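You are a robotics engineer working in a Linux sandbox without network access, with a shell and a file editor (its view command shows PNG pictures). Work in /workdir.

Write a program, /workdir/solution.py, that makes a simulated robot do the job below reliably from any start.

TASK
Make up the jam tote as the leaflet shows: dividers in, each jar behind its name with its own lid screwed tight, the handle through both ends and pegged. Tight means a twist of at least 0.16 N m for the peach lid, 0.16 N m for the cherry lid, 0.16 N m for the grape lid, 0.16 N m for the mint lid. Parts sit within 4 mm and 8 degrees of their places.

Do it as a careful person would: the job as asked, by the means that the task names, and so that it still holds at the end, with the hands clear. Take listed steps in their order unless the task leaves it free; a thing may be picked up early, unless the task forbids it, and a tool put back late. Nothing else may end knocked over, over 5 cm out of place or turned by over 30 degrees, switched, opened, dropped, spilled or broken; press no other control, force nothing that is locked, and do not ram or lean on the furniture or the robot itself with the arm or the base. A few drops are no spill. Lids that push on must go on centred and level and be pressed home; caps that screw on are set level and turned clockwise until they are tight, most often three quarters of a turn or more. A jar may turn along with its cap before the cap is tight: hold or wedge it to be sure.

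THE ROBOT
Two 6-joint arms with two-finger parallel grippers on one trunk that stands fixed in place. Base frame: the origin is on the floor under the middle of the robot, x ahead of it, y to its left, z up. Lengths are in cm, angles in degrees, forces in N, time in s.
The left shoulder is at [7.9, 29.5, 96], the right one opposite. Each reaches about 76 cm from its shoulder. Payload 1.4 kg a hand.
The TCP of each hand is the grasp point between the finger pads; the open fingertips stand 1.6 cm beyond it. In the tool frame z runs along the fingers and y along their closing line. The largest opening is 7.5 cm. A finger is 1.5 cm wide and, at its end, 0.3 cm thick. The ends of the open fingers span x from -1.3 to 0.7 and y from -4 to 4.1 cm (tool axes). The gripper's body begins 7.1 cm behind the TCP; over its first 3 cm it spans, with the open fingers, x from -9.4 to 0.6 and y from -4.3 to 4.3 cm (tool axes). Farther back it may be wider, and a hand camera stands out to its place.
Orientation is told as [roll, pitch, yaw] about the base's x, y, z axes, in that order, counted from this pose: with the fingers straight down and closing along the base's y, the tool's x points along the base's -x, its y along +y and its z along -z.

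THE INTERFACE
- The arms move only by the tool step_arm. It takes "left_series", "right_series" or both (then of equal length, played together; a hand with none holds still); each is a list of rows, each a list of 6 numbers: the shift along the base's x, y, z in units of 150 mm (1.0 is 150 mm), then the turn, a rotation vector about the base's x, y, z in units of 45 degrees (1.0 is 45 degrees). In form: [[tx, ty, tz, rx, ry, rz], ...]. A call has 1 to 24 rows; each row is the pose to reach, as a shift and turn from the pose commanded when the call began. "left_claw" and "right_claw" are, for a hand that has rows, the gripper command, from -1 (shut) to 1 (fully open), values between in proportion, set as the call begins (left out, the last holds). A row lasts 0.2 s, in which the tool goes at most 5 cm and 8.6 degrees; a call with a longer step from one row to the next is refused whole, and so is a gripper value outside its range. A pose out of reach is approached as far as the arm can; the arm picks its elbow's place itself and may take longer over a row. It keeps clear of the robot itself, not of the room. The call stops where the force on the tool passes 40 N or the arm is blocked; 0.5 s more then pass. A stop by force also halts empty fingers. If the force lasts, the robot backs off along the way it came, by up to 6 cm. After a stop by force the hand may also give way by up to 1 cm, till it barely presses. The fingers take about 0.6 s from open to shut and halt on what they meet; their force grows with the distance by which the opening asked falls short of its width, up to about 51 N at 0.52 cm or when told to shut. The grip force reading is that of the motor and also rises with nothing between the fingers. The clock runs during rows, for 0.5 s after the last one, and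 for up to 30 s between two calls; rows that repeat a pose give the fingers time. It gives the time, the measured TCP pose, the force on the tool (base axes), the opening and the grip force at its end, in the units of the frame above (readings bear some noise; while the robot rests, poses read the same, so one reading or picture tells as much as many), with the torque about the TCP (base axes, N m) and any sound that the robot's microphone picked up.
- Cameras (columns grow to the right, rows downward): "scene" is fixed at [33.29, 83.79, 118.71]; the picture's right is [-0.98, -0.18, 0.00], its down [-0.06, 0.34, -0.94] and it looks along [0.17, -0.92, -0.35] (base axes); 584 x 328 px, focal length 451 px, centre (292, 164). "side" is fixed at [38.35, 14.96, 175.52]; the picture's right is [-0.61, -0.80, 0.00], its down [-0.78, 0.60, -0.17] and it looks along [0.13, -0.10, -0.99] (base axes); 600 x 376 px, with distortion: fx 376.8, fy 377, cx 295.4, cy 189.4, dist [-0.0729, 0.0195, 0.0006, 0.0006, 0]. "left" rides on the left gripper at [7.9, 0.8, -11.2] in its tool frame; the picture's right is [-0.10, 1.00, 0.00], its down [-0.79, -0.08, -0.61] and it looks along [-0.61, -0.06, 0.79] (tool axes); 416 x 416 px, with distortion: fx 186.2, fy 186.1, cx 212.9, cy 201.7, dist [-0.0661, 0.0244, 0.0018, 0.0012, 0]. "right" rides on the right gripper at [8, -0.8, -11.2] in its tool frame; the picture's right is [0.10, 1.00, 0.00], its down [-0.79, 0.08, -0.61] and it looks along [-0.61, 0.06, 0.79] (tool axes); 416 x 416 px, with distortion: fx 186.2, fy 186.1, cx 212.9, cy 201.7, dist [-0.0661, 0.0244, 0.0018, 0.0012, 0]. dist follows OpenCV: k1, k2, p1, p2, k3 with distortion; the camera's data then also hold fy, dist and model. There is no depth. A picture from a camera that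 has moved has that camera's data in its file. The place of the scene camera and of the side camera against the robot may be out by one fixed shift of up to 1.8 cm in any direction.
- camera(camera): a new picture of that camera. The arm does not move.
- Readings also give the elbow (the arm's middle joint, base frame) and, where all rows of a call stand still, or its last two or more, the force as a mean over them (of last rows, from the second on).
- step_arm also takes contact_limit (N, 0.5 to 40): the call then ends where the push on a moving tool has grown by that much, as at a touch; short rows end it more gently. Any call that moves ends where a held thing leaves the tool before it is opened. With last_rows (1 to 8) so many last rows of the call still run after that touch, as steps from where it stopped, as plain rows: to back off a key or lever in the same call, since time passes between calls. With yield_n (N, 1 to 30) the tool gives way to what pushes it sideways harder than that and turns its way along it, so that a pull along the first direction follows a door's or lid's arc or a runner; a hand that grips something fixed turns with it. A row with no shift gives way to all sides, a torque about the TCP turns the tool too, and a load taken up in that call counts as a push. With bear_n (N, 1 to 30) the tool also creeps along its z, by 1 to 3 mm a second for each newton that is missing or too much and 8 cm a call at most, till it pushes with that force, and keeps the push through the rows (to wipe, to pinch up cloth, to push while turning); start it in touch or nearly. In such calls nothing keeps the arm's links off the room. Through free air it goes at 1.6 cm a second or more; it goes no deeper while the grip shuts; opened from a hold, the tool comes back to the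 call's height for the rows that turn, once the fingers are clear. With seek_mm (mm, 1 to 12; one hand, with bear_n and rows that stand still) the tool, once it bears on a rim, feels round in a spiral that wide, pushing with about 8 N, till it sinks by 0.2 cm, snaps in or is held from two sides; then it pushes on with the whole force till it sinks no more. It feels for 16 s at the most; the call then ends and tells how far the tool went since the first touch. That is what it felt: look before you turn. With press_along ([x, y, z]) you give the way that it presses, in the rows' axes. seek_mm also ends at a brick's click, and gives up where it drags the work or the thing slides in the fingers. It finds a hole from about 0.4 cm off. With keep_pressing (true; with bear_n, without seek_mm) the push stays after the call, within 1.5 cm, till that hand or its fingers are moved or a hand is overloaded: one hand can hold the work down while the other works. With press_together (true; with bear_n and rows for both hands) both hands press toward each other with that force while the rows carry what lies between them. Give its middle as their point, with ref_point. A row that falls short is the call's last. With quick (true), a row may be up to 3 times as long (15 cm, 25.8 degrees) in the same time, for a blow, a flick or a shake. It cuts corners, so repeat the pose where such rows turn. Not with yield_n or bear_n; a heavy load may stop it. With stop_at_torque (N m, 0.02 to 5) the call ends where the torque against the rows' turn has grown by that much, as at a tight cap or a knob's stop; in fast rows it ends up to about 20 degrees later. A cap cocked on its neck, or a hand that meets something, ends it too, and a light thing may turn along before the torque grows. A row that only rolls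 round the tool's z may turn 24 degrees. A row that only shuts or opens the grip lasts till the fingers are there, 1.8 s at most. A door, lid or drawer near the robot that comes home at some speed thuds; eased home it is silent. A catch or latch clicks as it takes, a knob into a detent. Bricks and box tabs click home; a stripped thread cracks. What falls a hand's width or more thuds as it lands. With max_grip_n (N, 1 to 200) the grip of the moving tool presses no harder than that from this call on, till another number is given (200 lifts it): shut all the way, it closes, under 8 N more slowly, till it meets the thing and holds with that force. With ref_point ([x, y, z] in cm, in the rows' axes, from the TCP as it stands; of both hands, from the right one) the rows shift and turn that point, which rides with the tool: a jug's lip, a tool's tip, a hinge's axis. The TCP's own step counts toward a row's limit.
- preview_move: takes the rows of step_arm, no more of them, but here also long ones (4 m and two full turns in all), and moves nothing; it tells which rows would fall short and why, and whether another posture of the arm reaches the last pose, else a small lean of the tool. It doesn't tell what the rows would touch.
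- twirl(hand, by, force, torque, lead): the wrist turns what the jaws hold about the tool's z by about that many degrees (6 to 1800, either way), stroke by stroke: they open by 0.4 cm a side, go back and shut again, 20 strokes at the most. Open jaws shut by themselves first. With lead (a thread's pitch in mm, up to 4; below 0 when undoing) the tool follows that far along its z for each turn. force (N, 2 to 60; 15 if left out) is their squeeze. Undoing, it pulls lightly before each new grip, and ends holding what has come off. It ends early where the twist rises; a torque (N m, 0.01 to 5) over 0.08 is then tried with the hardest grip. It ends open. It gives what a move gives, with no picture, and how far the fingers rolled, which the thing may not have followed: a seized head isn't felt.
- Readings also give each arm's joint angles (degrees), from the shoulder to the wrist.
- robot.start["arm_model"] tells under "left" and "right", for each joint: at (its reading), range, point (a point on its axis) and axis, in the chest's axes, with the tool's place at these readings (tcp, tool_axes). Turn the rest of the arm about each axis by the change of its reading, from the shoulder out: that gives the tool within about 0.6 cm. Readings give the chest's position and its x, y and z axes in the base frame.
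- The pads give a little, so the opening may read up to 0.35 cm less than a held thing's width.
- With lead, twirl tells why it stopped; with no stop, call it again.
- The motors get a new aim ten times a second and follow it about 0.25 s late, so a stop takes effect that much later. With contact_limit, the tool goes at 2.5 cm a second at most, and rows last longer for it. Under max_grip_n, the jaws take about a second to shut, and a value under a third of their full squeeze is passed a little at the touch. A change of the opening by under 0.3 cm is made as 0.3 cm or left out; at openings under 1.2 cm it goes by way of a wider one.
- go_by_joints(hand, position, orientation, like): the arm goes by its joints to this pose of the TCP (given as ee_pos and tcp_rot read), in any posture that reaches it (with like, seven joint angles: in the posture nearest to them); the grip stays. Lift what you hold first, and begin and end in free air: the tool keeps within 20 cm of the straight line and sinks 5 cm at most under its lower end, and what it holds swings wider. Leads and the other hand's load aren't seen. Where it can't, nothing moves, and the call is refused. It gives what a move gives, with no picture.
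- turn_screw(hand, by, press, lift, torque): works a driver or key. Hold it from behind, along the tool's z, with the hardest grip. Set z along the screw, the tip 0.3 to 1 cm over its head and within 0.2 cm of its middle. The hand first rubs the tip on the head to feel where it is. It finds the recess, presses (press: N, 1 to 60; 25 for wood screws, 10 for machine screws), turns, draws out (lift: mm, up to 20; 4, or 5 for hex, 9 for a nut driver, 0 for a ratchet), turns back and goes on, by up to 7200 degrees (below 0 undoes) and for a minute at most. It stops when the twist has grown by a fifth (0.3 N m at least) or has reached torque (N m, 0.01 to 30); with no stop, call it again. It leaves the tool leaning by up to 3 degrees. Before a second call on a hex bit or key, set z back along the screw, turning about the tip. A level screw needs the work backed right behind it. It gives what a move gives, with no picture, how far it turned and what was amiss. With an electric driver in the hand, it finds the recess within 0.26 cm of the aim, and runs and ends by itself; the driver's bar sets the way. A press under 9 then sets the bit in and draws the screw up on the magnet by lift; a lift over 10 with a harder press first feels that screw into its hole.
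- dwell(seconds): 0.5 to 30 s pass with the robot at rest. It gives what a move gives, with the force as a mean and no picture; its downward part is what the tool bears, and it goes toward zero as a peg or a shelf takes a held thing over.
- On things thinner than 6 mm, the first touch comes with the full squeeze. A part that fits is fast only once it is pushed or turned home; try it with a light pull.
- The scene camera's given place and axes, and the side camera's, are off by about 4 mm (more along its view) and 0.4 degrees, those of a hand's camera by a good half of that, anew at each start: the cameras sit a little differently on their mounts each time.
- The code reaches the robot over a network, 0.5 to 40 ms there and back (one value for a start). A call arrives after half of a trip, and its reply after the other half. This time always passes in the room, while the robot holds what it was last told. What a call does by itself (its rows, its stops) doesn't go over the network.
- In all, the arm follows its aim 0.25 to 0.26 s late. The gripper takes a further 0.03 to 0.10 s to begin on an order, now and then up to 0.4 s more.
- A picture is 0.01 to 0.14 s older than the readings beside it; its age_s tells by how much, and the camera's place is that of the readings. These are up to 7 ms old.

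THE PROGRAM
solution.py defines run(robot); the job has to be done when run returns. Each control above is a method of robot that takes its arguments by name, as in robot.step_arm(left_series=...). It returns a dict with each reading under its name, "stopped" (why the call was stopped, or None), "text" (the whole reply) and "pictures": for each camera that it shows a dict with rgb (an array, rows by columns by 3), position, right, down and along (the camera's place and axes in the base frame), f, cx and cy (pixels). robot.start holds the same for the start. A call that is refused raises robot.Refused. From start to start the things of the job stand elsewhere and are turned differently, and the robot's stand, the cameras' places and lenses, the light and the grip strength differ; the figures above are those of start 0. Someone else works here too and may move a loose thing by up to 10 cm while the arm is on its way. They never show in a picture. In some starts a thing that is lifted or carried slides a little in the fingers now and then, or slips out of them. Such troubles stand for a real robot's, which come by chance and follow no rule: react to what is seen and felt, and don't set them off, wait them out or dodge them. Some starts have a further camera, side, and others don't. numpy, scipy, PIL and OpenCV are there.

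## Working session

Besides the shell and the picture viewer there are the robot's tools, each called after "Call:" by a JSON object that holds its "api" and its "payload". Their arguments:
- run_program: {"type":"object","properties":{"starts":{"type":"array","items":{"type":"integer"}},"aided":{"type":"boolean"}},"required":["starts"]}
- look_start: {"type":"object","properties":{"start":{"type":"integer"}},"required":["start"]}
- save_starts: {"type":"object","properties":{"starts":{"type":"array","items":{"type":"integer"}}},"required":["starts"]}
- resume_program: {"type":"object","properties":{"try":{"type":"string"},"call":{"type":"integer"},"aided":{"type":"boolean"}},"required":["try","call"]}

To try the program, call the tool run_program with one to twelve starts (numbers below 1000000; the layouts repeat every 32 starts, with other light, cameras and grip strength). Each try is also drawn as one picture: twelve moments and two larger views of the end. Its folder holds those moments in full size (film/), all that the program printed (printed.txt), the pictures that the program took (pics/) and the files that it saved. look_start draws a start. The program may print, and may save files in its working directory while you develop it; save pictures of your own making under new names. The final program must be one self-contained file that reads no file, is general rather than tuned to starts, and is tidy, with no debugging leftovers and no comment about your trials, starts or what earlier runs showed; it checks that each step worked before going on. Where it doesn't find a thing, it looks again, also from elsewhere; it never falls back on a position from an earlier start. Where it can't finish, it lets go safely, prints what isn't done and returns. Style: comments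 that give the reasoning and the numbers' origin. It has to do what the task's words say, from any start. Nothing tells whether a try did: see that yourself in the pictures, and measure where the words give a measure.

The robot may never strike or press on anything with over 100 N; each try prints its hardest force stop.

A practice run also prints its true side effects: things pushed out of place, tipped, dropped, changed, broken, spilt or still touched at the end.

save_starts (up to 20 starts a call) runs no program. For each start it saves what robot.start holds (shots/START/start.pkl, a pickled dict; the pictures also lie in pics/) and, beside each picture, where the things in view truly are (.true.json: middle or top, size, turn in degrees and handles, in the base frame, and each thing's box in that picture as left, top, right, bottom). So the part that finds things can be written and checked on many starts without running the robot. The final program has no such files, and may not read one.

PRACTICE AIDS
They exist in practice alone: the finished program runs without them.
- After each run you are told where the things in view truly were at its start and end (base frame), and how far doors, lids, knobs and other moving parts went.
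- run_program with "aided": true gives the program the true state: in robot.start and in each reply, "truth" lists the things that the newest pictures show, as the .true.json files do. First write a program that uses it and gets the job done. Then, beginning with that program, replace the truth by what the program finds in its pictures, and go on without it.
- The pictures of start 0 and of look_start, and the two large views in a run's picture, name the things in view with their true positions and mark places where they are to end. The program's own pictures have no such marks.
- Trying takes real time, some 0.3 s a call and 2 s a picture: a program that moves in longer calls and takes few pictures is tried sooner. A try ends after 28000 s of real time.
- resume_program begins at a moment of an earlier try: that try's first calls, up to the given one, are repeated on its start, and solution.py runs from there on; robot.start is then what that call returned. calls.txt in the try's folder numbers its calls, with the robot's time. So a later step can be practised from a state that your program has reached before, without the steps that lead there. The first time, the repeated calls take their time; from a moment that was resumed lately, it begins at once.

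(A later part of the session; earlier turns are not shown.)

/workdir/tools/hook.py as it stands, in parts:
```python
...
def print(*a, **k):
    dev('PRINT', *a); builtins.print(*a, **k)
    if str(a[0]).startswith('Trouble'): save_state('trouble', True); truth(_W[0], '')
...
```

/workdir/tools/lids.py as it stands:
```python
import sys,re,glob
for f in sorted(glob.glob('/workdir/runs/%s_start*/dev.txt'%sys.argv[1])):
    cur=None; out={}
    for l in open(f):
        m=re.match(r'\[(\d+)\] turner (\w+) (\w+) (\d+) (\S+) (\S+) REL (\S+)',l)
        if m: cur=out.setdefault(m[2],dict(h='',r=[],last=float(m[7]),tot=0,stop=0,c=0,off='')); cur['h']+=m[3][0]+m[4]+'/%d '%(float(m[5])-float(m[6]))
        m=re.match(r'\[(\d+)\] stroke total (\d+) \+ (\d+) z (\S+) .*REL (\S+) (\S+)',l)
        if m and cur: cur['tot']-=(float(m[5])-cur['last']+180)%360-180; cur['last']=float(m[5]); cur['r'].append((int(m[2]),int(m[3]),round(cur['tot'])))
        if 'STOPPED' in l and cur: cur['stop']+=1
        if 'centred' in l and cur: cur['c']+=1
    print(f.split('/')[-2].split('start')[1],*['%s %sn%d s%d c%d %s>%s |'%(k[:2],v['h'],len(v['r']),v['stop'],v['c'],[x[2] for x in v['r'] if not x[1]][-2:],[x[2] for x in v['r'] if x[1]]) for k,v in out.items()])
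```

```bash
cd /workdir && wc -l src/*.py && cat tools/build.py && cat tools/hook.py
```

```text
   107 src/10_math.py
   140 src/20_shapes.py
   122 src/30_things.py
   284 src/40_vision.py
   105 src/50_kinematics.py
   285 src/60_arm.py
   309 src/70_world.py
   167 src/75_paths.py
   145 src/80_looking.py
   418 src/85_handling.py
   198 src/87_lids.py
   232 src/88_handle.py
   177 src/90_job.py
  2689 total
# build.py [state.pkl] [extra files...]: concatenates src/*.py (+ dev extras) into solution.py
import sys,glob,base64,zlib,os
text=''.join(open(f).read() for f in sorted(glob.glob('/workdir/src/*.py')))
for f in sys.argv[1:]:
    if f.endswith('.pkl'):
        n=int(os.path.basename(f).split('_')[1]); print('resume',f.split('/')[-2],'call',n)
        text+='\nSTATE = %r\n'%((n,base64.b64encode(zlib.compress(open(f,'rb').read())),'trouble' in f),)
    else: text+='\n\n'+open(f).read()
compile(text,'solution.py','exec'); open('/workdir/solution.py','w').write(text)
# ---- dev hooks (never part of the final program)
import pickle, time, traceback, builtins
np.set_printoptions(suppress=True, linewidth=200, precision=2)
_log = open('dev.txt', 'w'); _N = [0, 0]; _W = [None]
def dev(*a): builtins.print('[%d]' % _N[0], *a, file=_log, flush=True)
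def print(*a, **k):
    dev('PRINT', *a); builtins.print(*a, **k)
    if str(a[0]).startswith('Trouble'): save_state('trouble', True); truth(_W[0], '')
_TW = np.array([1, 1, 1, 57.3, 57.3, 57.3])
class _Robot:
    def __init__(s, r): s.r = r; s.start = r.start; s.Refused = r.Refused; s.truth = None
    def __getattr__(s, n):
        def call(**k):
            o = getattr(s.r, n)(**k); _N[0] += 1
            if o.get('stopped'): dev('STOPPED', o['stopped'])
            extra = [l for l in o['text'].split('\n') if n != 'camera' and ('reach' in l or not l.startswith(('left', 'right', 'clock', 'chest', 'truth', 'stop')))]
            if extra: dev('TEXT', extra)
            if n == 'camera' and o.get('truth'): s.truth = o['truth']
            return o
        return call
def _draw(m, k, scale=2):
    pic = m.views[k][0].what; im = cv2.resize(pic.rgb.astype(np.uint8), None, fx=scale, fy=scale, interpolation=cv2.INTER_CUBIC)
    n = np.cumsum([0] + [len(e.owner) for e in m.edges])
    for p, h in zip(m.edges[k].pixels, m.hit[n[k]:n[k + 1]]):
        cv2.circle(im, tuple(np.round(((p + .5) * scale - .5) * 4).astype(int)), 2, (0, 255, 0) if h > .4 else (255, 0, 255), -1, cv2.LINE_AA, 2)
    return im[:300 * scale]
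_look = World.look
def _look2(self, *arms, focus=(), **k):
    T0 = [a.T for a in arms]; F0 = [t.T for t in focus]; t0 = time.process_time()
    ok = _look(self, *arms, focus=focus, **k); 
    if not ok: dev('look FAILED'); return ok
    m = self.match; m.linearise()
    cv2.imwrite('look%04d.jpg' % _N[0], np.hstack([_draw(m, i) for i in range(len(arms))])[..., ::-1], [1, 88])
    dev('look', ok, '%.1fs' % (time.process_time() - t0), *['%s %.2f/%d %s' % (a.side[0], *m.support(view=i), twist(T, a.T)[:3]) for i, (a, T) in enumerate(zip(arms, T0))],
        *['| %s %.2f/%d %s' % (t.name, *t.support, twist(T, t.T) * _TW) for t, T in zip(focus, F0)])
    return ok
World.look = _look2
def _wrap(name, after=None):
    f = globals()[name]
    def g(*a, **k):
        n0 = _N[0]; t0 = time.process_time()
        try: r = f(*a, **k)
        except Trouble as e: dev(name, 'TROUBLE', e); raise
        dev(name, 'calls', _N[0] - n0, '%.1fs' % (time.process_time() - t0), after(r, *a, **k) if after else '')
        return r
    globals()[name] = g
def _ct(T): return 'at %s course %.0f tilt %.0f' % (T[:3, 3], heading(np.cross(T[:3, 1], EZ)), angle(T[:3, 2], -EZ))
_wrap('settle', lambda r, w, arm, goal, point, *a, **k: (r, twist(arm.T @ pose(point), goal @ pose(point)) * _TW))
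_wrap('travel', lambda r, w, arm, T, **k: '%s %s q %s err %s' % (arm.side, _ct(T), arm.q.round(), twist(arm.T, T)[:3]))
_wrap('pick', lambda r, w, arm, thing, *a, **k: '%s %s gap %.2f' % (arm.side, thing.name, arm.gap))
for _n in ('set_in', 'survey', 'recover', 'put_down'): _wrap(_n)
_wrap('press_home', lambda r, arm, T, *a, **k: (r, twist(T, arm.held.T) * _TW))
_init = World.__init__
def _init2(self, robot): _init(self, robot); _W[0] = self
World.__init__ = _init2
def save_state(tag, views=False):
    import copy
    w = _W[0]; r = w.robot; keep = (w.views, getattr(w, 'match', None)); w.views, w.match, w.robot = [], None, None
    for p, c, h in keep[0][-4:] * views: p = copy.copy(p); p.rgb = p.rgb.astype(np.uint8); w.views.append((p, c, h))
    for a in w.arms: a.robot = None; a.lens.rgb = None; a.reply = {'stopped': getattr(a, 'reply', {}).get('stopped'), 'text': ''}
    import copyreg, io
    shapes = {id(v): k for k, v in _shapes().items()}
    class P(pickle.Pickler):
        def persistent_id(s, o):
            if isinstance(o, Shape): return shapes[id(o)]
            if isinstance(o, type) and o.__name__ in _CLS and o is globals()[o.__name__]: return 'cls:' + o.__name__
    with open('state_%04d_%s.pkl' % (_N[0], tag), 'wb') as f: P(f).dump(w)
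    w.views, w.match = keep; w.robot = r
    for a in w.arms: a.robot = r
    dev('STATE', tag)
_CLS = ('World', 'Arm', 'Thing', 'Filter', 'Kinematics', 'Picture')
def _shapes(): return dict(TOTE=TOTE, BAR=BAR, PALM=PALM, F1=FINGERS[1], F2=FINGERS[-1], DIVIDER=DIVIDER, PEG=PEG, GLASS=GLASS, **{'J' + k: v for k, v in JARS.items()}, **{'L' + k: v for k, v in LIDS.items()})
def load_state(data, robot):
    import io
    class U(pickle.Unpickler):
        def persistent_load(s, k): return globals()[k[4:]] if k.startswith('cls:') else _shapes()[k]
    w = U(io.BytesIO(data)).load(); w.robot = robot; w.__dict__.setdefault('reviewed', False); _W[0] = w
    for a in w.arms: a.robot = robot; a.__dict__.setdefault('shut', False); a.thud = False; a.pinch = a.pinch[0] if isinstance(getattr(a, 'pinch', 0), tuple) else getattr(a, 'pinch', 0)
    for p, _, _ in w.views: p.rgb = p.rgb.astype(np.float32)
    for t in w.things:
        for k, v in dict(last=None, astray=False, handled=False, rest=None, weight=0.3, tightened=0.0, missed=False, shunned=[]).items(): t.__dict__.setdefault(k, v)
        if hasattr(t, 'play') and t.play.ndim == 1: t.play = np.diag(t.play ** 2)
    for a in w.arms:
        if not hasattr(a.kin, 'stops'): a.kin.stops = np.array([a.kin.low, a.kin.high]); a.kin.stops[0, 2] = 10
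    return w
_run = run
def truth(w, key):
    dev('TRUTH', *['%s %s yaw %s tilt %s;' % (t['name'], t.get('centre'), t.get('yaw'), t.get('tilt')) for t in w.robot.truth or [] if key in t['name'] or t['name'] == 'wooden tote'])
def run(robot):
    try:
        if 'STATE' in globals():
            import base64, zlib
            _N[0] = STATE[0]; r = _Robot(robot); w = load_state(zlib.decompress(base64.b64decode(STATE[1])), r); STATE[2] and recover(w, None); work(w); finish(w)
        else: _run(_Robot(robot))
    except Exception: dev(traceback.format_exc()); builtins.print(traceback.format_exc()[-400:])
    try: save_state('end')
    except Exception: dev(traceback.format_exc())
def rel(world, f):
    t = {t['name']: t for t in world.robot.truth or []}
    j, l = t.get(f + ' jam jar'), t.get(f + ' lid')
    if j and l: return 'REL %s %s %s %s %s %s' % (wrap(l['yaw'] - j['yaw']), j['yaw'], j['centre'], l['centre'][2], l['tilt'], [(x['centre'], x['yaw']) for n, x in t.items() if 'tote' in n and 'leaf' not in n])
_log2 = open('moves.txt', 'w'); _follow = Arm.follow
def _follow2(self, path, push=None, joints=None, **k):
    q0 = self.q.copy(); T0 = self.T; r = _follow(self, path, push=push, joints=joints, **k); goal = np.array(path)[-1]
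    builtins.print('[%d]' % _N[0], self.side[0], 'q', self.q.round(1), 'asked', goal - q0, 'first', np.array(path)[0] - q0, 'miss', self.q - goal, 'j', ''.join(map(str, joints * 1)) if joints is not None else '-', 'xyz miss', twist(self.pose(goal), self.T)[:3], 'F', self.force, file=_log2, flush=True)
    return r
Arm.follow = _follow2
```

```bash
cd /workdir && python3 tools/build.py tools/hook.py && cp -r src tmp/src_052 && OMP_NUM_THREADS=1 timeout 60 python3 -c "import solution; print('ok')"; python3 -m pyflakes solution.py 2>/dev/null | head; python3 tools/lids.py 047 2>&1 | tail -8
```

```text
ok
13 pe r55/15 n13 s1 c0 [116, 127]>[] |
15
16 mi r60/10 n37 s0 c3 [195, 202]>[211, 216, 227, 235, 243, 248, 251] |
17
2
3
6
7
```

```bash
cd /workdir && cat tools/lids.py; cat src/87_lids.py; grep -n "REL\|lid\b" runs/047_start16/dev.txt | cut -c1-170 | tail -45
```

```text
import sys,re,glob
for f in sorted(glob.glob('/workdir/runs/%s_start*/dev.txt'%sys.argv[1])):
    cur=None; out={}
    for l in open(f):
        m=re.match(r'\[(\d+)\] turner (\w+) (\w+) (\d+) (\S+) (\S+) REL (\S+)',l)
        if m: cur=out.setdefault(m[2],dict(h='',r=[],last=float(m[7]),tot=0,stop=0,c=0,off='')); cur['h']+=m[3][0]+m[4]+'/%d '%(float(m[5])-float(m[6]))
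        m=re.match(r'\[(\d+)\] stroke total (\d+) \+ (\d+) z (\S+) .*REL (\S+) (\S+)',l)
        if m and cur: cur['tot']-=(float(m[5])-cur['last']+180)%360-180; cur['last']=float(m[5]); cur['r'].append((int(m[2]),int(m[3]),round(cur['tot'])))
        if 'STOPPED' in l and cur: cur['stop']+=1
        if 'centred' in l and cur: cur['c']+=1
    print(f.split('/')[-2].split('start')[1],*['%s %sn%d s%d c%d %s>%s |'%(k[:2],v['h'],len(v['r']),v['stop'],v['c'],[x[2] for x in v['r'] if not x[1]][-2:],[x[2] for x in v['r'] if x[1]]) for k,v in out.items()])


# ---------------------------------------------------------------- lids
# No hand can reach the tote with its fingers upright, and the posts and neighbours leave little
# room, so a lid is turned in strokes, the slanted hand swinging round it. Fingers cannot get at a jar
# in its cell; pressing it on the tote's floor holds it, with about 0.012 N m for each newton. The
# torque reading is too rough to tell 0.16 N m, so the press sets the twist: a lid is home after 240
# degrees, and then gains 0.011 N m a degree until the jar turns along, at 0.25 to 0.3 N m.

LID_OPENING = 5.3
CATCH_TURN, CATCH_PRESS = 45, 8  # degrees and N: lightly while the thread catches
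RUN_TURN, RUN_PRESS = 300, 14  # 240 of thread, and a quarter more for the jar's creeping along
TIGHT_TURN, TIGHT_PRESS = 65, 26  # 30 from home to the thread's end, and as much for the play of the strokes
MOST_STROKES = 50
COURSES = np.arange(-180, 180, 2.5)


def lid_grips(courses, tilts):
    """Grips 2 mm short of the lid's middle, which keeps the fingertips off the tote's ends."""
    grips = grips_at((0, 0, 1.05), courses, tilts)
    grips[..., :3, 3] -= 0.2 * unit(grips[..., :3, 2] * (1, 1, 0))
    return grips


def cell(flavour):
    """A jar's place in the tote; at the ends 0.5 mm off the middle, so that its lid clears the post."""
    return pose((0, np.clip(CELL_Y[flavour], -7.9, 7.9), FLOOR_Z))


def arcs(world, arm, flavour):
    """For each tilt, the best range of courses over which a hand can turn a lid: (merit, from, to)."""
    found, skip = [], [world.lids[flavour], world.jars[flavour]]
    at = pose(apply(world.tote.T @ cell(flavour), LID_SEAT * EZ))
    for row in rate(world, arm, at @ lid_grips(COURSES, TILTS), LID_OPENING, skip, 0.4):
        best = -np.inf, 0, 0
        for a, b in np.flatnonzero(np.diff(np.r_[0, row > -np.inf, 0])).reshape(-1, 2):
            for low, high in itertools.combinations(range(a, b), 2):
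                if 3 <= high - low <= 28:
                    best = max(best, (np.log(high - low) + 0.4 * row[low:high + 1].min(), COURSES[high], COURSES[low]))
        found.append(best)
    return np.array(found)


def check_lid(world, flavour):
    """Looks with both cameras whether a lid sits level and centred on its jar, and gives its height."""
    lid, jar = world.lids[flavour], world.jars[flavour]
    for _ in range(2):
        jar.disturb()
        lid.disturb()
        if world.look(*world.arms, focus=[jar, lid]) and seen(lid, 0.3):
            break
        if world.tote.astray:
            raise Trouble("the tote was moved")
        if lid.turned > 2 * CATCH_TURN:  # it is on its thread, and the fingers feel it at each stroke
            return lid.local[2, 3]
    else:
        lid.lose()
        raise Trouble(f"the {lid.name} does not show on its jar")
    if lid.local[2, 3] > LID_REST + 0.2 or angle(lid.T[:3, 2], EZ) > 5:
        lid.put(lid.T, None, [0.1] * 3, [2] * 3)
        raise Trouble(f"the {lid.name} sits askew")
    return lid.local[2, 3]


def set_lid(world, flavour):
    """Sets a lid on its jar."""
    lid, jar = world.lids[flavour], world.jars[flavour]
    arm = place(world, lid, lid_grips(ROUND, TILTS), 2 * LID_R, jar, pose((0, 0, LID_REST)), ROUND,
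                JAR_H - LID_REST, (0.08, 0.08, 0.15), (1.2, 1.2, 6))
    lid.turned, lid.tight = 0, False
    withdraw(world, arm)
    lid.put(jar.T @ pose((0, 0, check_lid(world, flavour))), jar, (0.02, 0.02, 0.05), [0.3] * 3)


class Turner:
    """A hand at work on the lid of a jar in the tote, over the arc that suits best."""

    def __init__(self, world, flavour, hard):
        self.world, self.flavour = world, flavour
        self.lid, self.jar = world.lids[flavour], world.jars[flavour]
        options = np.array([arcs(world, arm, flavour) for arm in world.arms])
        # Turning clockwise, the left arm's friction adds to the press, and it is soon stopped as blocked.
        options[0, :, 0] -= 9 if hard else 0.2
        which, row = np.unravel_index(options[..., 0].argmax(), options.shape[:2])
        merit, self.start, self.end = options[which, row]
        if merit == -np.inf:
            raise Trouble(f"no room to turn the {self.lid.name}")
        self.arm, self.tilt, self.strokes = world.arms[which], TILTS[row], 0
        self.centre = inv(lid_grips([0], [self.tilt])[0, 0])[:3, 3]  # the lid's, in the tool frame

    def offset(self):
        """From the middle of the cell to the lid, seen from above."""
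        return np.clip((self.lid.T - self.world.tote.T @ cell(self.flavour))[:3, 3], -0.4, 0.4) * (1, 1, 0)

    def tool(self, course, aim=None):
        """The tool's pose on a course, for a lid at `aim` from the middle of the cell. Left out, it
        follows the lid along the fingers only, so that shutting centres the jar across them."""
        ahead, offset = turn(EZ, course)[:, 0], self.offset()
        aim = ahead * (ahead @ offset) if aim is None else aim
        return pose(self.lid.T[:3, 3] - offset + aim) @ lid_grips([course], [self.tilt])[0, 0]

    def straddle(self):
        """Brings the open fingers round the lid, and the other hand's camera to watch."""
        world, arm = self.world, self.arm
        withdraw(world, arm.other)
        approach(world, arm, self.tool(self.start), LID_OPENING)
        if not confirm(world, arm, world.tote):
            approach(world, arm, self.tool(self.start), LID_OPENING)
        watch(world, arm, [*map(self.tool, np.linspace(self.start, self.end, 4)), arm.T], outline(self.lid.shape, self.lid.T))
        check_lid(world, self.flavour)
        descend(arm, self.tool(self.start))
        check_lid(world, self.flavour)
        dev('turner', self.flavour, arm.side, self.tilt, self.start, self.end, rel(world, self.flavour))

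    def pinch(self):
        if not settle(self.world, self.arm, self.tool(self.start), GRIP_POINT, (0.25, 0.25, 0.2), (3, 3, 5), 5, [self.jar]):
            raise Trouble(f"the fingers do not get round the {self.lid.name}")
        self.arm.grasp()
        if abs(self.arm.gap - 2 * LID_R) > 0.45:
            if self.arm.gap < 2 * LID_R:  # they hold the jar's bare neck, or nothing
                self.lid.lose()
            raise Trouble(f"the fingers missed the {self.lid.name}")

    def go_back(self):
        """Lets go, takes the open fingers back round the lid, and looks."""
        arm, tote, height = self.arm, self.world.tote, np.interp(self.lid.turned, (0, RUN_TURN), (LID_REST, LID_SEAT))
        arm.grip(LID_OPENING)
        self.jar.put(tote.T @ cell(self.flavour), tote, (0.15, 0.15, 0.01), [0.2] * 3)
        self.lid.put(self.jar.T @ pose(height * EZ), self.jar, (0.02, 0.02, 0.05), [0.3] * 3)
        tote.disturb(0.3)
        arm.follow(arm.line(self.tool(self.start), 1.3, self.centre), hold=2)
        check_lid(self.world, self.flavour)

    def stroke(self, end, shares, presses, aim=0):
        """Turns the gripped lid clockwise toward a course, row by row by these shares of the way and
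        bearing down with these forces. Gives the degrees made."""
        arm, before = self.arm, self.arm.T @ pose(self.centre)
        way = twist(before, self.tool(end, aim) @ pose(self.centre))
        q = arm.solve(np.array([twisted(before, u * way) @ pose(-self.centre) for u in shares]))[0]
        down = -np.outer(presses, EZ)
        arm.follow(q, push=np.c_[down, np.cross(arm.pose(q)[:, :3, :3] @ self.centre, down) / 100], quick=True)
        self.strokes += 1
        if self.strokes > MOST_STROKES:
            raise Trouble(f"the {self.lid.name} does not turn")
        return -twist(before, arm.T)[5] / DEG

    def run_down(self, press, aim=0):
        """An even stroke over the whole arc."""
        n = max(6, int((self.start - self.end) / 6) - 1)
        return self.stroke(self.end, np.r_[np.arange(1, n + 1) / n, 1, 1], press * np.r_[0.4, 0.8, np.ones(n - 2), 0.5, 0], aim)

    def tighten(self):
        """A brisk stroke, since an arm that bears down hard for a second is stopped as blocked."""
        return self.stroke(max(self.end, self.start - 26), (0.02, 0.04, 0.1, 0.65, 1, 1, 1),
                           TIGHT_PRESS * np.array([0, 0.5, 1, 1, 1, 0.5, 0]))

    def centre_jar(self):
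        """The strokes shove a jar into a corner of its cell. Turned with no press, it ends where the hand does."""
        aim = np.zeros(3)
        for _ in range(3):
            self.pinch()
            self.run_down(0, aim)
            self.go_back()
            dev('centred', aim[:2], self.offset()[:2], self.lid.support, rel(self.world, self.flavour))
            if norm(self.offset()) < 0.18:
                break
            aim -= 0.7 * self.offset()


def screw_lid(world, flavour):
    """Runs a lid down its thread and tightens it, and looks from close by whether it is down."""
    lid, turner = world.lids[flavour], None
    if lid.turned < RUN_TURN:
        turner = Turner(world, flavour, hard=False)
        turner.straddle()
    while lid.turned < RUN_TURN:
        turner.pinch()
        lid.turned = min(lid.turned + turner.run_down(CATCH_PRESS if lid.turned < CATCH_TURN else RUN_PRESS), RUN_TURN)
        turner.go_back()
        dev('stroke total %.0f + 0 z %.2f' % (lid.turned, lid.local[2, 3]), turner.offset()[:2], lid.support, rel(world, flavour))
    stronger = Turner(world, flavour, hard=True)
    if turner is None or turner.arm is not stronger.arm:
        turner = stronger
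        turner.straddle()
    while lid.turned < RUN_TURN + TIGHT_TURN:
        turner.pinch()
        lid.turned += turner.tighten()
        turner.go_back()
        dev('stroke total 300 + %.0f z %.2f' % (lid.turned - RUN_TURN, lid.local[2, 3]), turner.offset()[:2], lid.support, rel(world, flavour))
    turner.centre_jar()
    withdraw(world, turner.arm)
    lid.disturb(4)
    inspect(world, turner.arm, outline(lid.shape, lid.T), [world.tote, turner.jar, lid])
    dev('down', lid.local[2, 3], turner.offset()[:2], lid.support, rel(world, flavour))
    lid.tight = lid.local[2, 3] < (LID_REST + LID_SEAT) / 2
    if not lid.tight:
        lid.turned = RUN_TURN / 2
        raise Trouble(f"the {lid.name} is not down its thread")
118:[286] look True 0.5s l 0.81/1571 [ 0.01  0.   -0.  ] r 0.85/629 [-0.   -0.03  0.01] | mint jar 0.00/0 [ 0.27 -0.21  0.    0.09  0.12 -0.01] | mint lid 0.63/51 [ 0.28 
119:[286] stroke total 200 + 0 z 4.46 [ 0.28 -0.22] (0.6290236572350435, 51) REL 119.0 128.0 [56.3, -12.3, 78.0] 80.5 0 [([56.0, -4.2, 81.1], -90.0)]
121:[295] look True 0.6s l 0.80/1576 [-0.  0.  0.] r 0.85/620 [ 0.01 -0.   -0.02] | mint jar 0.00/0 [ 0.12 -0.21  0.    0.07  0.07  0.03] | mint lid 0.57/52 [ 0.13 -0.22 
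122:[295] stroke total 211 + 0 z 4.46 [ 0.12 -0.22] (0.5660430411854528, 52) REL 113.0 123.0 [56.1, -12.3, 78.0] 80.5 0 [([56.0, -4.2, 81.1], -90.0)]
124:[304] look True 0.6s l 0.81/1570 [ 0. -0. -0.] r 0.85/633 [-0.   -0.    0.01] | mint jar 0.00/0 [ 0.34 -0.14  0.    0.09  0.13  0.1 ] | mint lid 0.63/52 [ 0.35 -0.15 
125:[304] stroke total 221 + 0 z 4.45 [ 0.32 -0.14] (0.6271524888414798, 52) REL 106.0 117.0 [56.3, -12.3, 78.0] 80.5 0 [([56.0, -4.2, 81.1], -90.0)]
127:[313] look True 0.6s l 0.81/1574 [-0. -0.  0.] r 0.86/631 [ 0.01 -0.   -0.01] | mint jar 0.00/0 [ 0.24 -0.22  0.    0.09  0.12 -0.03] | mint lid 0.62/51 [ 0.26 -0.23 
128:[313] stroke total 231 + 0 z 4.45 [ 0.25 -0.23] (0.6213627998506809, 51) REL 101.0 112.0 [56.3, -12.3, 78.0] 80.5 0 [([56.0, -4.2, 81.1], -90.0)]
130:[322] look True 0.6s l 0.81/1566 [ 0. -0. -0.] r 0.86/635 [-0.02  0.01  0.  ] | mint jar 0.00/0 [ 0.28 -0.24  0.    0.11  0.11  0.11] | mint lid 0.60/53 [ 0.3  -0.26 
131:[322] stroke total 241 + 0 z 4.45 [ 0.26 -0.25] (0.6048134702257105, 53) REL 95.0 106.0 [56.3, -12.3, 78.0] 80.4 0 [([56.1, -4.2, 81.1], -90.0)]
133:[331] look True 0.7s l 0.81/1574 [ 0.   -0.02  0.01] r 0.86/632 [-0.    0.   -0.01] | mint jar 0.00/0 [ 0.17 -0.22  0.    0.1   0.09 -0.03] | mint lid 0.59/50 [ 0.18 
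134:[331] stroke total 251 + 0 z 4.43 [ 0.18 -0.23] (0.5869342678113764, 50) REL 88.0 102.0 [56.2, -12.3, 78.0] 80.4 0 [([56.1, -4.2, 81.1], -90.0)]
136:[340] look True 0.7s l 0.80/1559 [-0.01 -0.01 -0.  ] r 0.86/640 [ 0.03 -0.    0.  ] | mint jar 0.00/0 [ 0.26 -0.26  0.    0.08  0.09 -0.07] | mint lid 0.57/49 [ 0.27 
137:[340] stroke total 261 + 0 z 4.41 [ 0.27 -0.24] (0.5688331687284264, 49) REL 79.0 97.0 [56.3, -12.4, 78.0] 80.4 0 [([56.1, -4.3, 81.1], -90.0)]
139:[349] look True 1.8s l 0.81/1575 [-0.    0.    0.01] r 0.87/618 [ 0.   -0.01 -0.01] | mint jar 0.00/0 [ 0.19 -0.25  0.    0.09  0.08  0.04] | mint lid 0.46/48 [ 0.2  
140:[349] stroke total 271 + 0 z 4.38 [ 0.2  -0.26] (0.4563372783382269, 48) REL 72.0 92.0 [56.3, -12.4, 78.0] 80.4 0 [([56.1, -4.3, 81.1], -90.0)]
142:[358] look True 0.7s l 0.81/1565 [ 0. -0.  0.] r 0.85/641 [ 0.   -0.02  0.  ] | mint jar 0.00/0 [ 0.22 -0.21  0.    0.1   0.1  -0.05] | mint lid 0.64/50 [ 0.23 -0.22 
143:[358] stroke total 280 + 0 z 4.40 [ 0.24 -0.2 ] (0.6364865303906595, 50) REL 65.0 87.0 [56.2, -12.4, 78.0] 80.4 0 [([56.1, -4.3, 81.1], -90.0)]
145:[369] look True 0.7s l 0.80/1553 [-0. -0. -0.] r 0.86/637 [ 0.01 -0.    0.  ] | mint jar 0.00/0 [ 0.18 -0.19  0.    0.06  0.07 -0.08] | mint lid 0.50/49 [ 0.19 -0.2  
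146:[369] stroke total 291 + 0 z 4.37 [ 0.2  -0.17] (0.5032865279886675, 49) REL 56.0 85.0 [56.2, -12.4, 78.0] 80.4 0 [([56.1, -4.3, 81.1], -90.0)]
148:[378] look True 0.7s l 0.81/1570 [ 0.   -0.    0.01] r 0.86/642 [0.   0.01 0.01] | mint jar 0.00/0 [ 0.25 -0.26  0.    0.08  0.1  -0.04] | mint lid 0.62/52 [ 0.26 -0.
149:[378] stroke total 300 + 0 z 4.38 [ 0.27 -0.26] (0.6232085301712493, 52) REL 49.0 80.0 [56.3, -12.4, 78.0] 80.4 0 [([56.1, -4.3, 81.1], -90.0)]
151:[387] look True 0.7s l 0.80/1562 [ 0. -0.  0.] r 0.86/642 [-0.02 -0.01  0.01] | mint jar 0.00/0 [ 0.23 -0.23  0.    0.1   0.09 -0.08] | mint lid 0.60/54 [ 0.24 -0.24 
152:[387] stroke total 300 + 10 z 4.37 [ 0.25 -0.22] (0.6003989735044349, 54) REL 40.0 76.0 [56.2, -12.4, 78.0] 80.4 0 [([56.1, -4.3, 81.1], -90.0)]
154:[396] look True 0.7s l 0.80/1563 [ 0. -0.  0.] r 0.86/633 [0.   0.03 0.01] | mint jar 0.00/0 [ 0.24 -0.25  0.    0.1   0.11 -0.01] | mint lid 0.59/52 [ 0.26 -0.27  0.
155:[396] stroke total 300 + 20 z 4.36 [ 0.26 -0.27] (0.5915394264413397, 52) REL 35.0 71.0 [56.3, -12.4, 78.0] 80.4 0 [([56.1, -4.3, 81.1], -90.0)]
157:[405] look True 0.7s l 0.80/1555 [-0. -0. -0.] r 0.85/637 [-0.04 -0.01 -0.02] | mint jar 0.00/0 [ 0.26 -0.18  0.    0.09  0.06 -0.06] | mint lid 0.58/50 [ 0.27 -0.19 
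158:[405] stroke total 300 + 31 z 4.36 [ 0.27 -0.19] (0.5820014327292763, 50) REL 24.0 65.0 [56.3, -12.4, 78.0] 80.4 0 [([56.1, -4.4, 81.1], -90.0)]
160:[414] look True 0.7s l 0.81/1558 [ 0.01  0.   -0.  ] r 0.86/632 [0.01 0.01 0.02] | mint jar 0.00/0 [ 0.2  -0.24  0.    0.09  0.1  -0.24] | mint lid 0.65/50 [ 0.21 -0.
161:[414] stroke total 300 + 40 z 4.37 [ 0.29 -0.18] (0.6457527915960817, 50) REL 16.0 60.0 [56.2, -12.5, 78.0] 80.4 0 [([56.0, -4.4, 81.1], -91.0)]
163:[423] look True 0.7s l 0.80/1576 [-0.01 -0.   -0.  ] r 0.87/644 [-0.    0.03  0.01] | mint jar 0.00/0 [ 0.08 -0.24  0.    0.07  0.09 -0.05] | mint lid 0.61/54 [ 0.08 
164:[423] stroke total 300 + 51 z 4.36 [ 0.12 -0.23] (0.6084489872432897, 54) REL 8.0 54.0 [56.0, -12.5, 78.0] 80.3 0 [([56.0, -4.4, 81.1], -91.0)]
166:[432] look True 0.7s l 0.81/1569 [0. 0. 0.] r 0.87/646 [ 0.   -0.01 -0.  ] | mint jar 0.00/0 [ 0.2  -0.19  0.    0.1   0.14 -0.12] | mint lid 0.61/47 [ 0.22 -0.2   0.
167:[432] stroke total 300 + 60 z 4.35 [ 0.24 -0.17] (0.6053436340475814, 47) REL 3.0 50.0 [56.1, -12.6, 78.0] 80.3 0 [([56.0, -4.5, 81.1], -91.0)]
169:[441] look True 0.7s l 0.80/1581 [-0.  0. -0.] r 0.86/650 [-0.01 -0.03 -0.01] | mint jar 0.00/0 [ 0.22 -0.2   0.    0.09  0.11 -0.1 ] | mint lid 0.63/51 [ 0.24 -0.21 
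170:[441] stroke total 300 + 70 z 4.35 [ 0.27 -0.17] (0.6270100615661813, 51) REL 0.0 42.0 [56.1, -12.6, 78.0] 80.3 0 [([56.0, -4.5, 81.1], -91.0)]
172:[450] look True 0.7s l 0.80/1576 [-0. -0.  0.] r 0.86/646 [ 0.01 -0.01 -0.  ] | mint jar 0.00/0 [ 0.22 -0.22  0.    0.07  0.09 -0.12] | mint lid 0.56/54 [ 0.23 -0.23 
173:[450] centred [0. 0.] [ 0.26 -0.19] (0.5648128672098502, 54) REL -1.0 31.0 [56.1, -12.6, 78.0] 80.3 0 [([55.9, -4.6, 81.1], -91.0)]
175:[459] look True 0.7s l 0.79/1582 [ 0. -0.  0.] r 0.87/646 [ 0.03 -0.01  0.02] | mint jar 0.00/0 [ 0.14 -0.17  0.    0.07  0.09 -0.07] | mint lid 0.62/53 [ 0.15 -0.18 
176:[459] centred [-0.18  0.14] [ 0.18 -0.18] (0.6169976418984385, 53) REL -1.0 22.0 [56.0, -12.5, 78.0] 80.3 0 [([55.9, -4.6, 81.1], -91.0)]
178:[468] look True 0.7s l 0.80/1583 [ 0. -0.  0.] r 0.87/642 [ 0.01 -0.02 -0.  ] | mint jar 0.00/0 [ 0.17 -0.12  0.    0.06  0.11 -0.22] | mint lid 0.57/51 [ 0.18 -0.12 
179:[468] centred [-0.31  0.26] [ 0.26 -0.11] (0.5707740839636442, 51) REL 0.0 9.0 [56.0, -12.5, 78.0] 80.3 0 [([55.9, -4.6, 81.1], -91.0)]
181:[472] look True 0.3s r 0.91/1045 [-0.01  0.04  0.  ] | tote 0.90/427 [-0.01 -0.02 -0.    0.    0.   -0.1 ] | mint jar 0.00/0 [ 0.01  0.03 -0.    0.01 -0.01 -0.1 ] | m
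182:[472] down 4.277657974792065 [ 0.33 -0.01] (0.7824831054837823, 92) REL 0.0 9.0 [56.0, -12.5, 78.0] 80.3 0 [([55.9, -4.6, 81.1], -91.0)]
183:[472] STATE screw-the-mint-lid-tight
```

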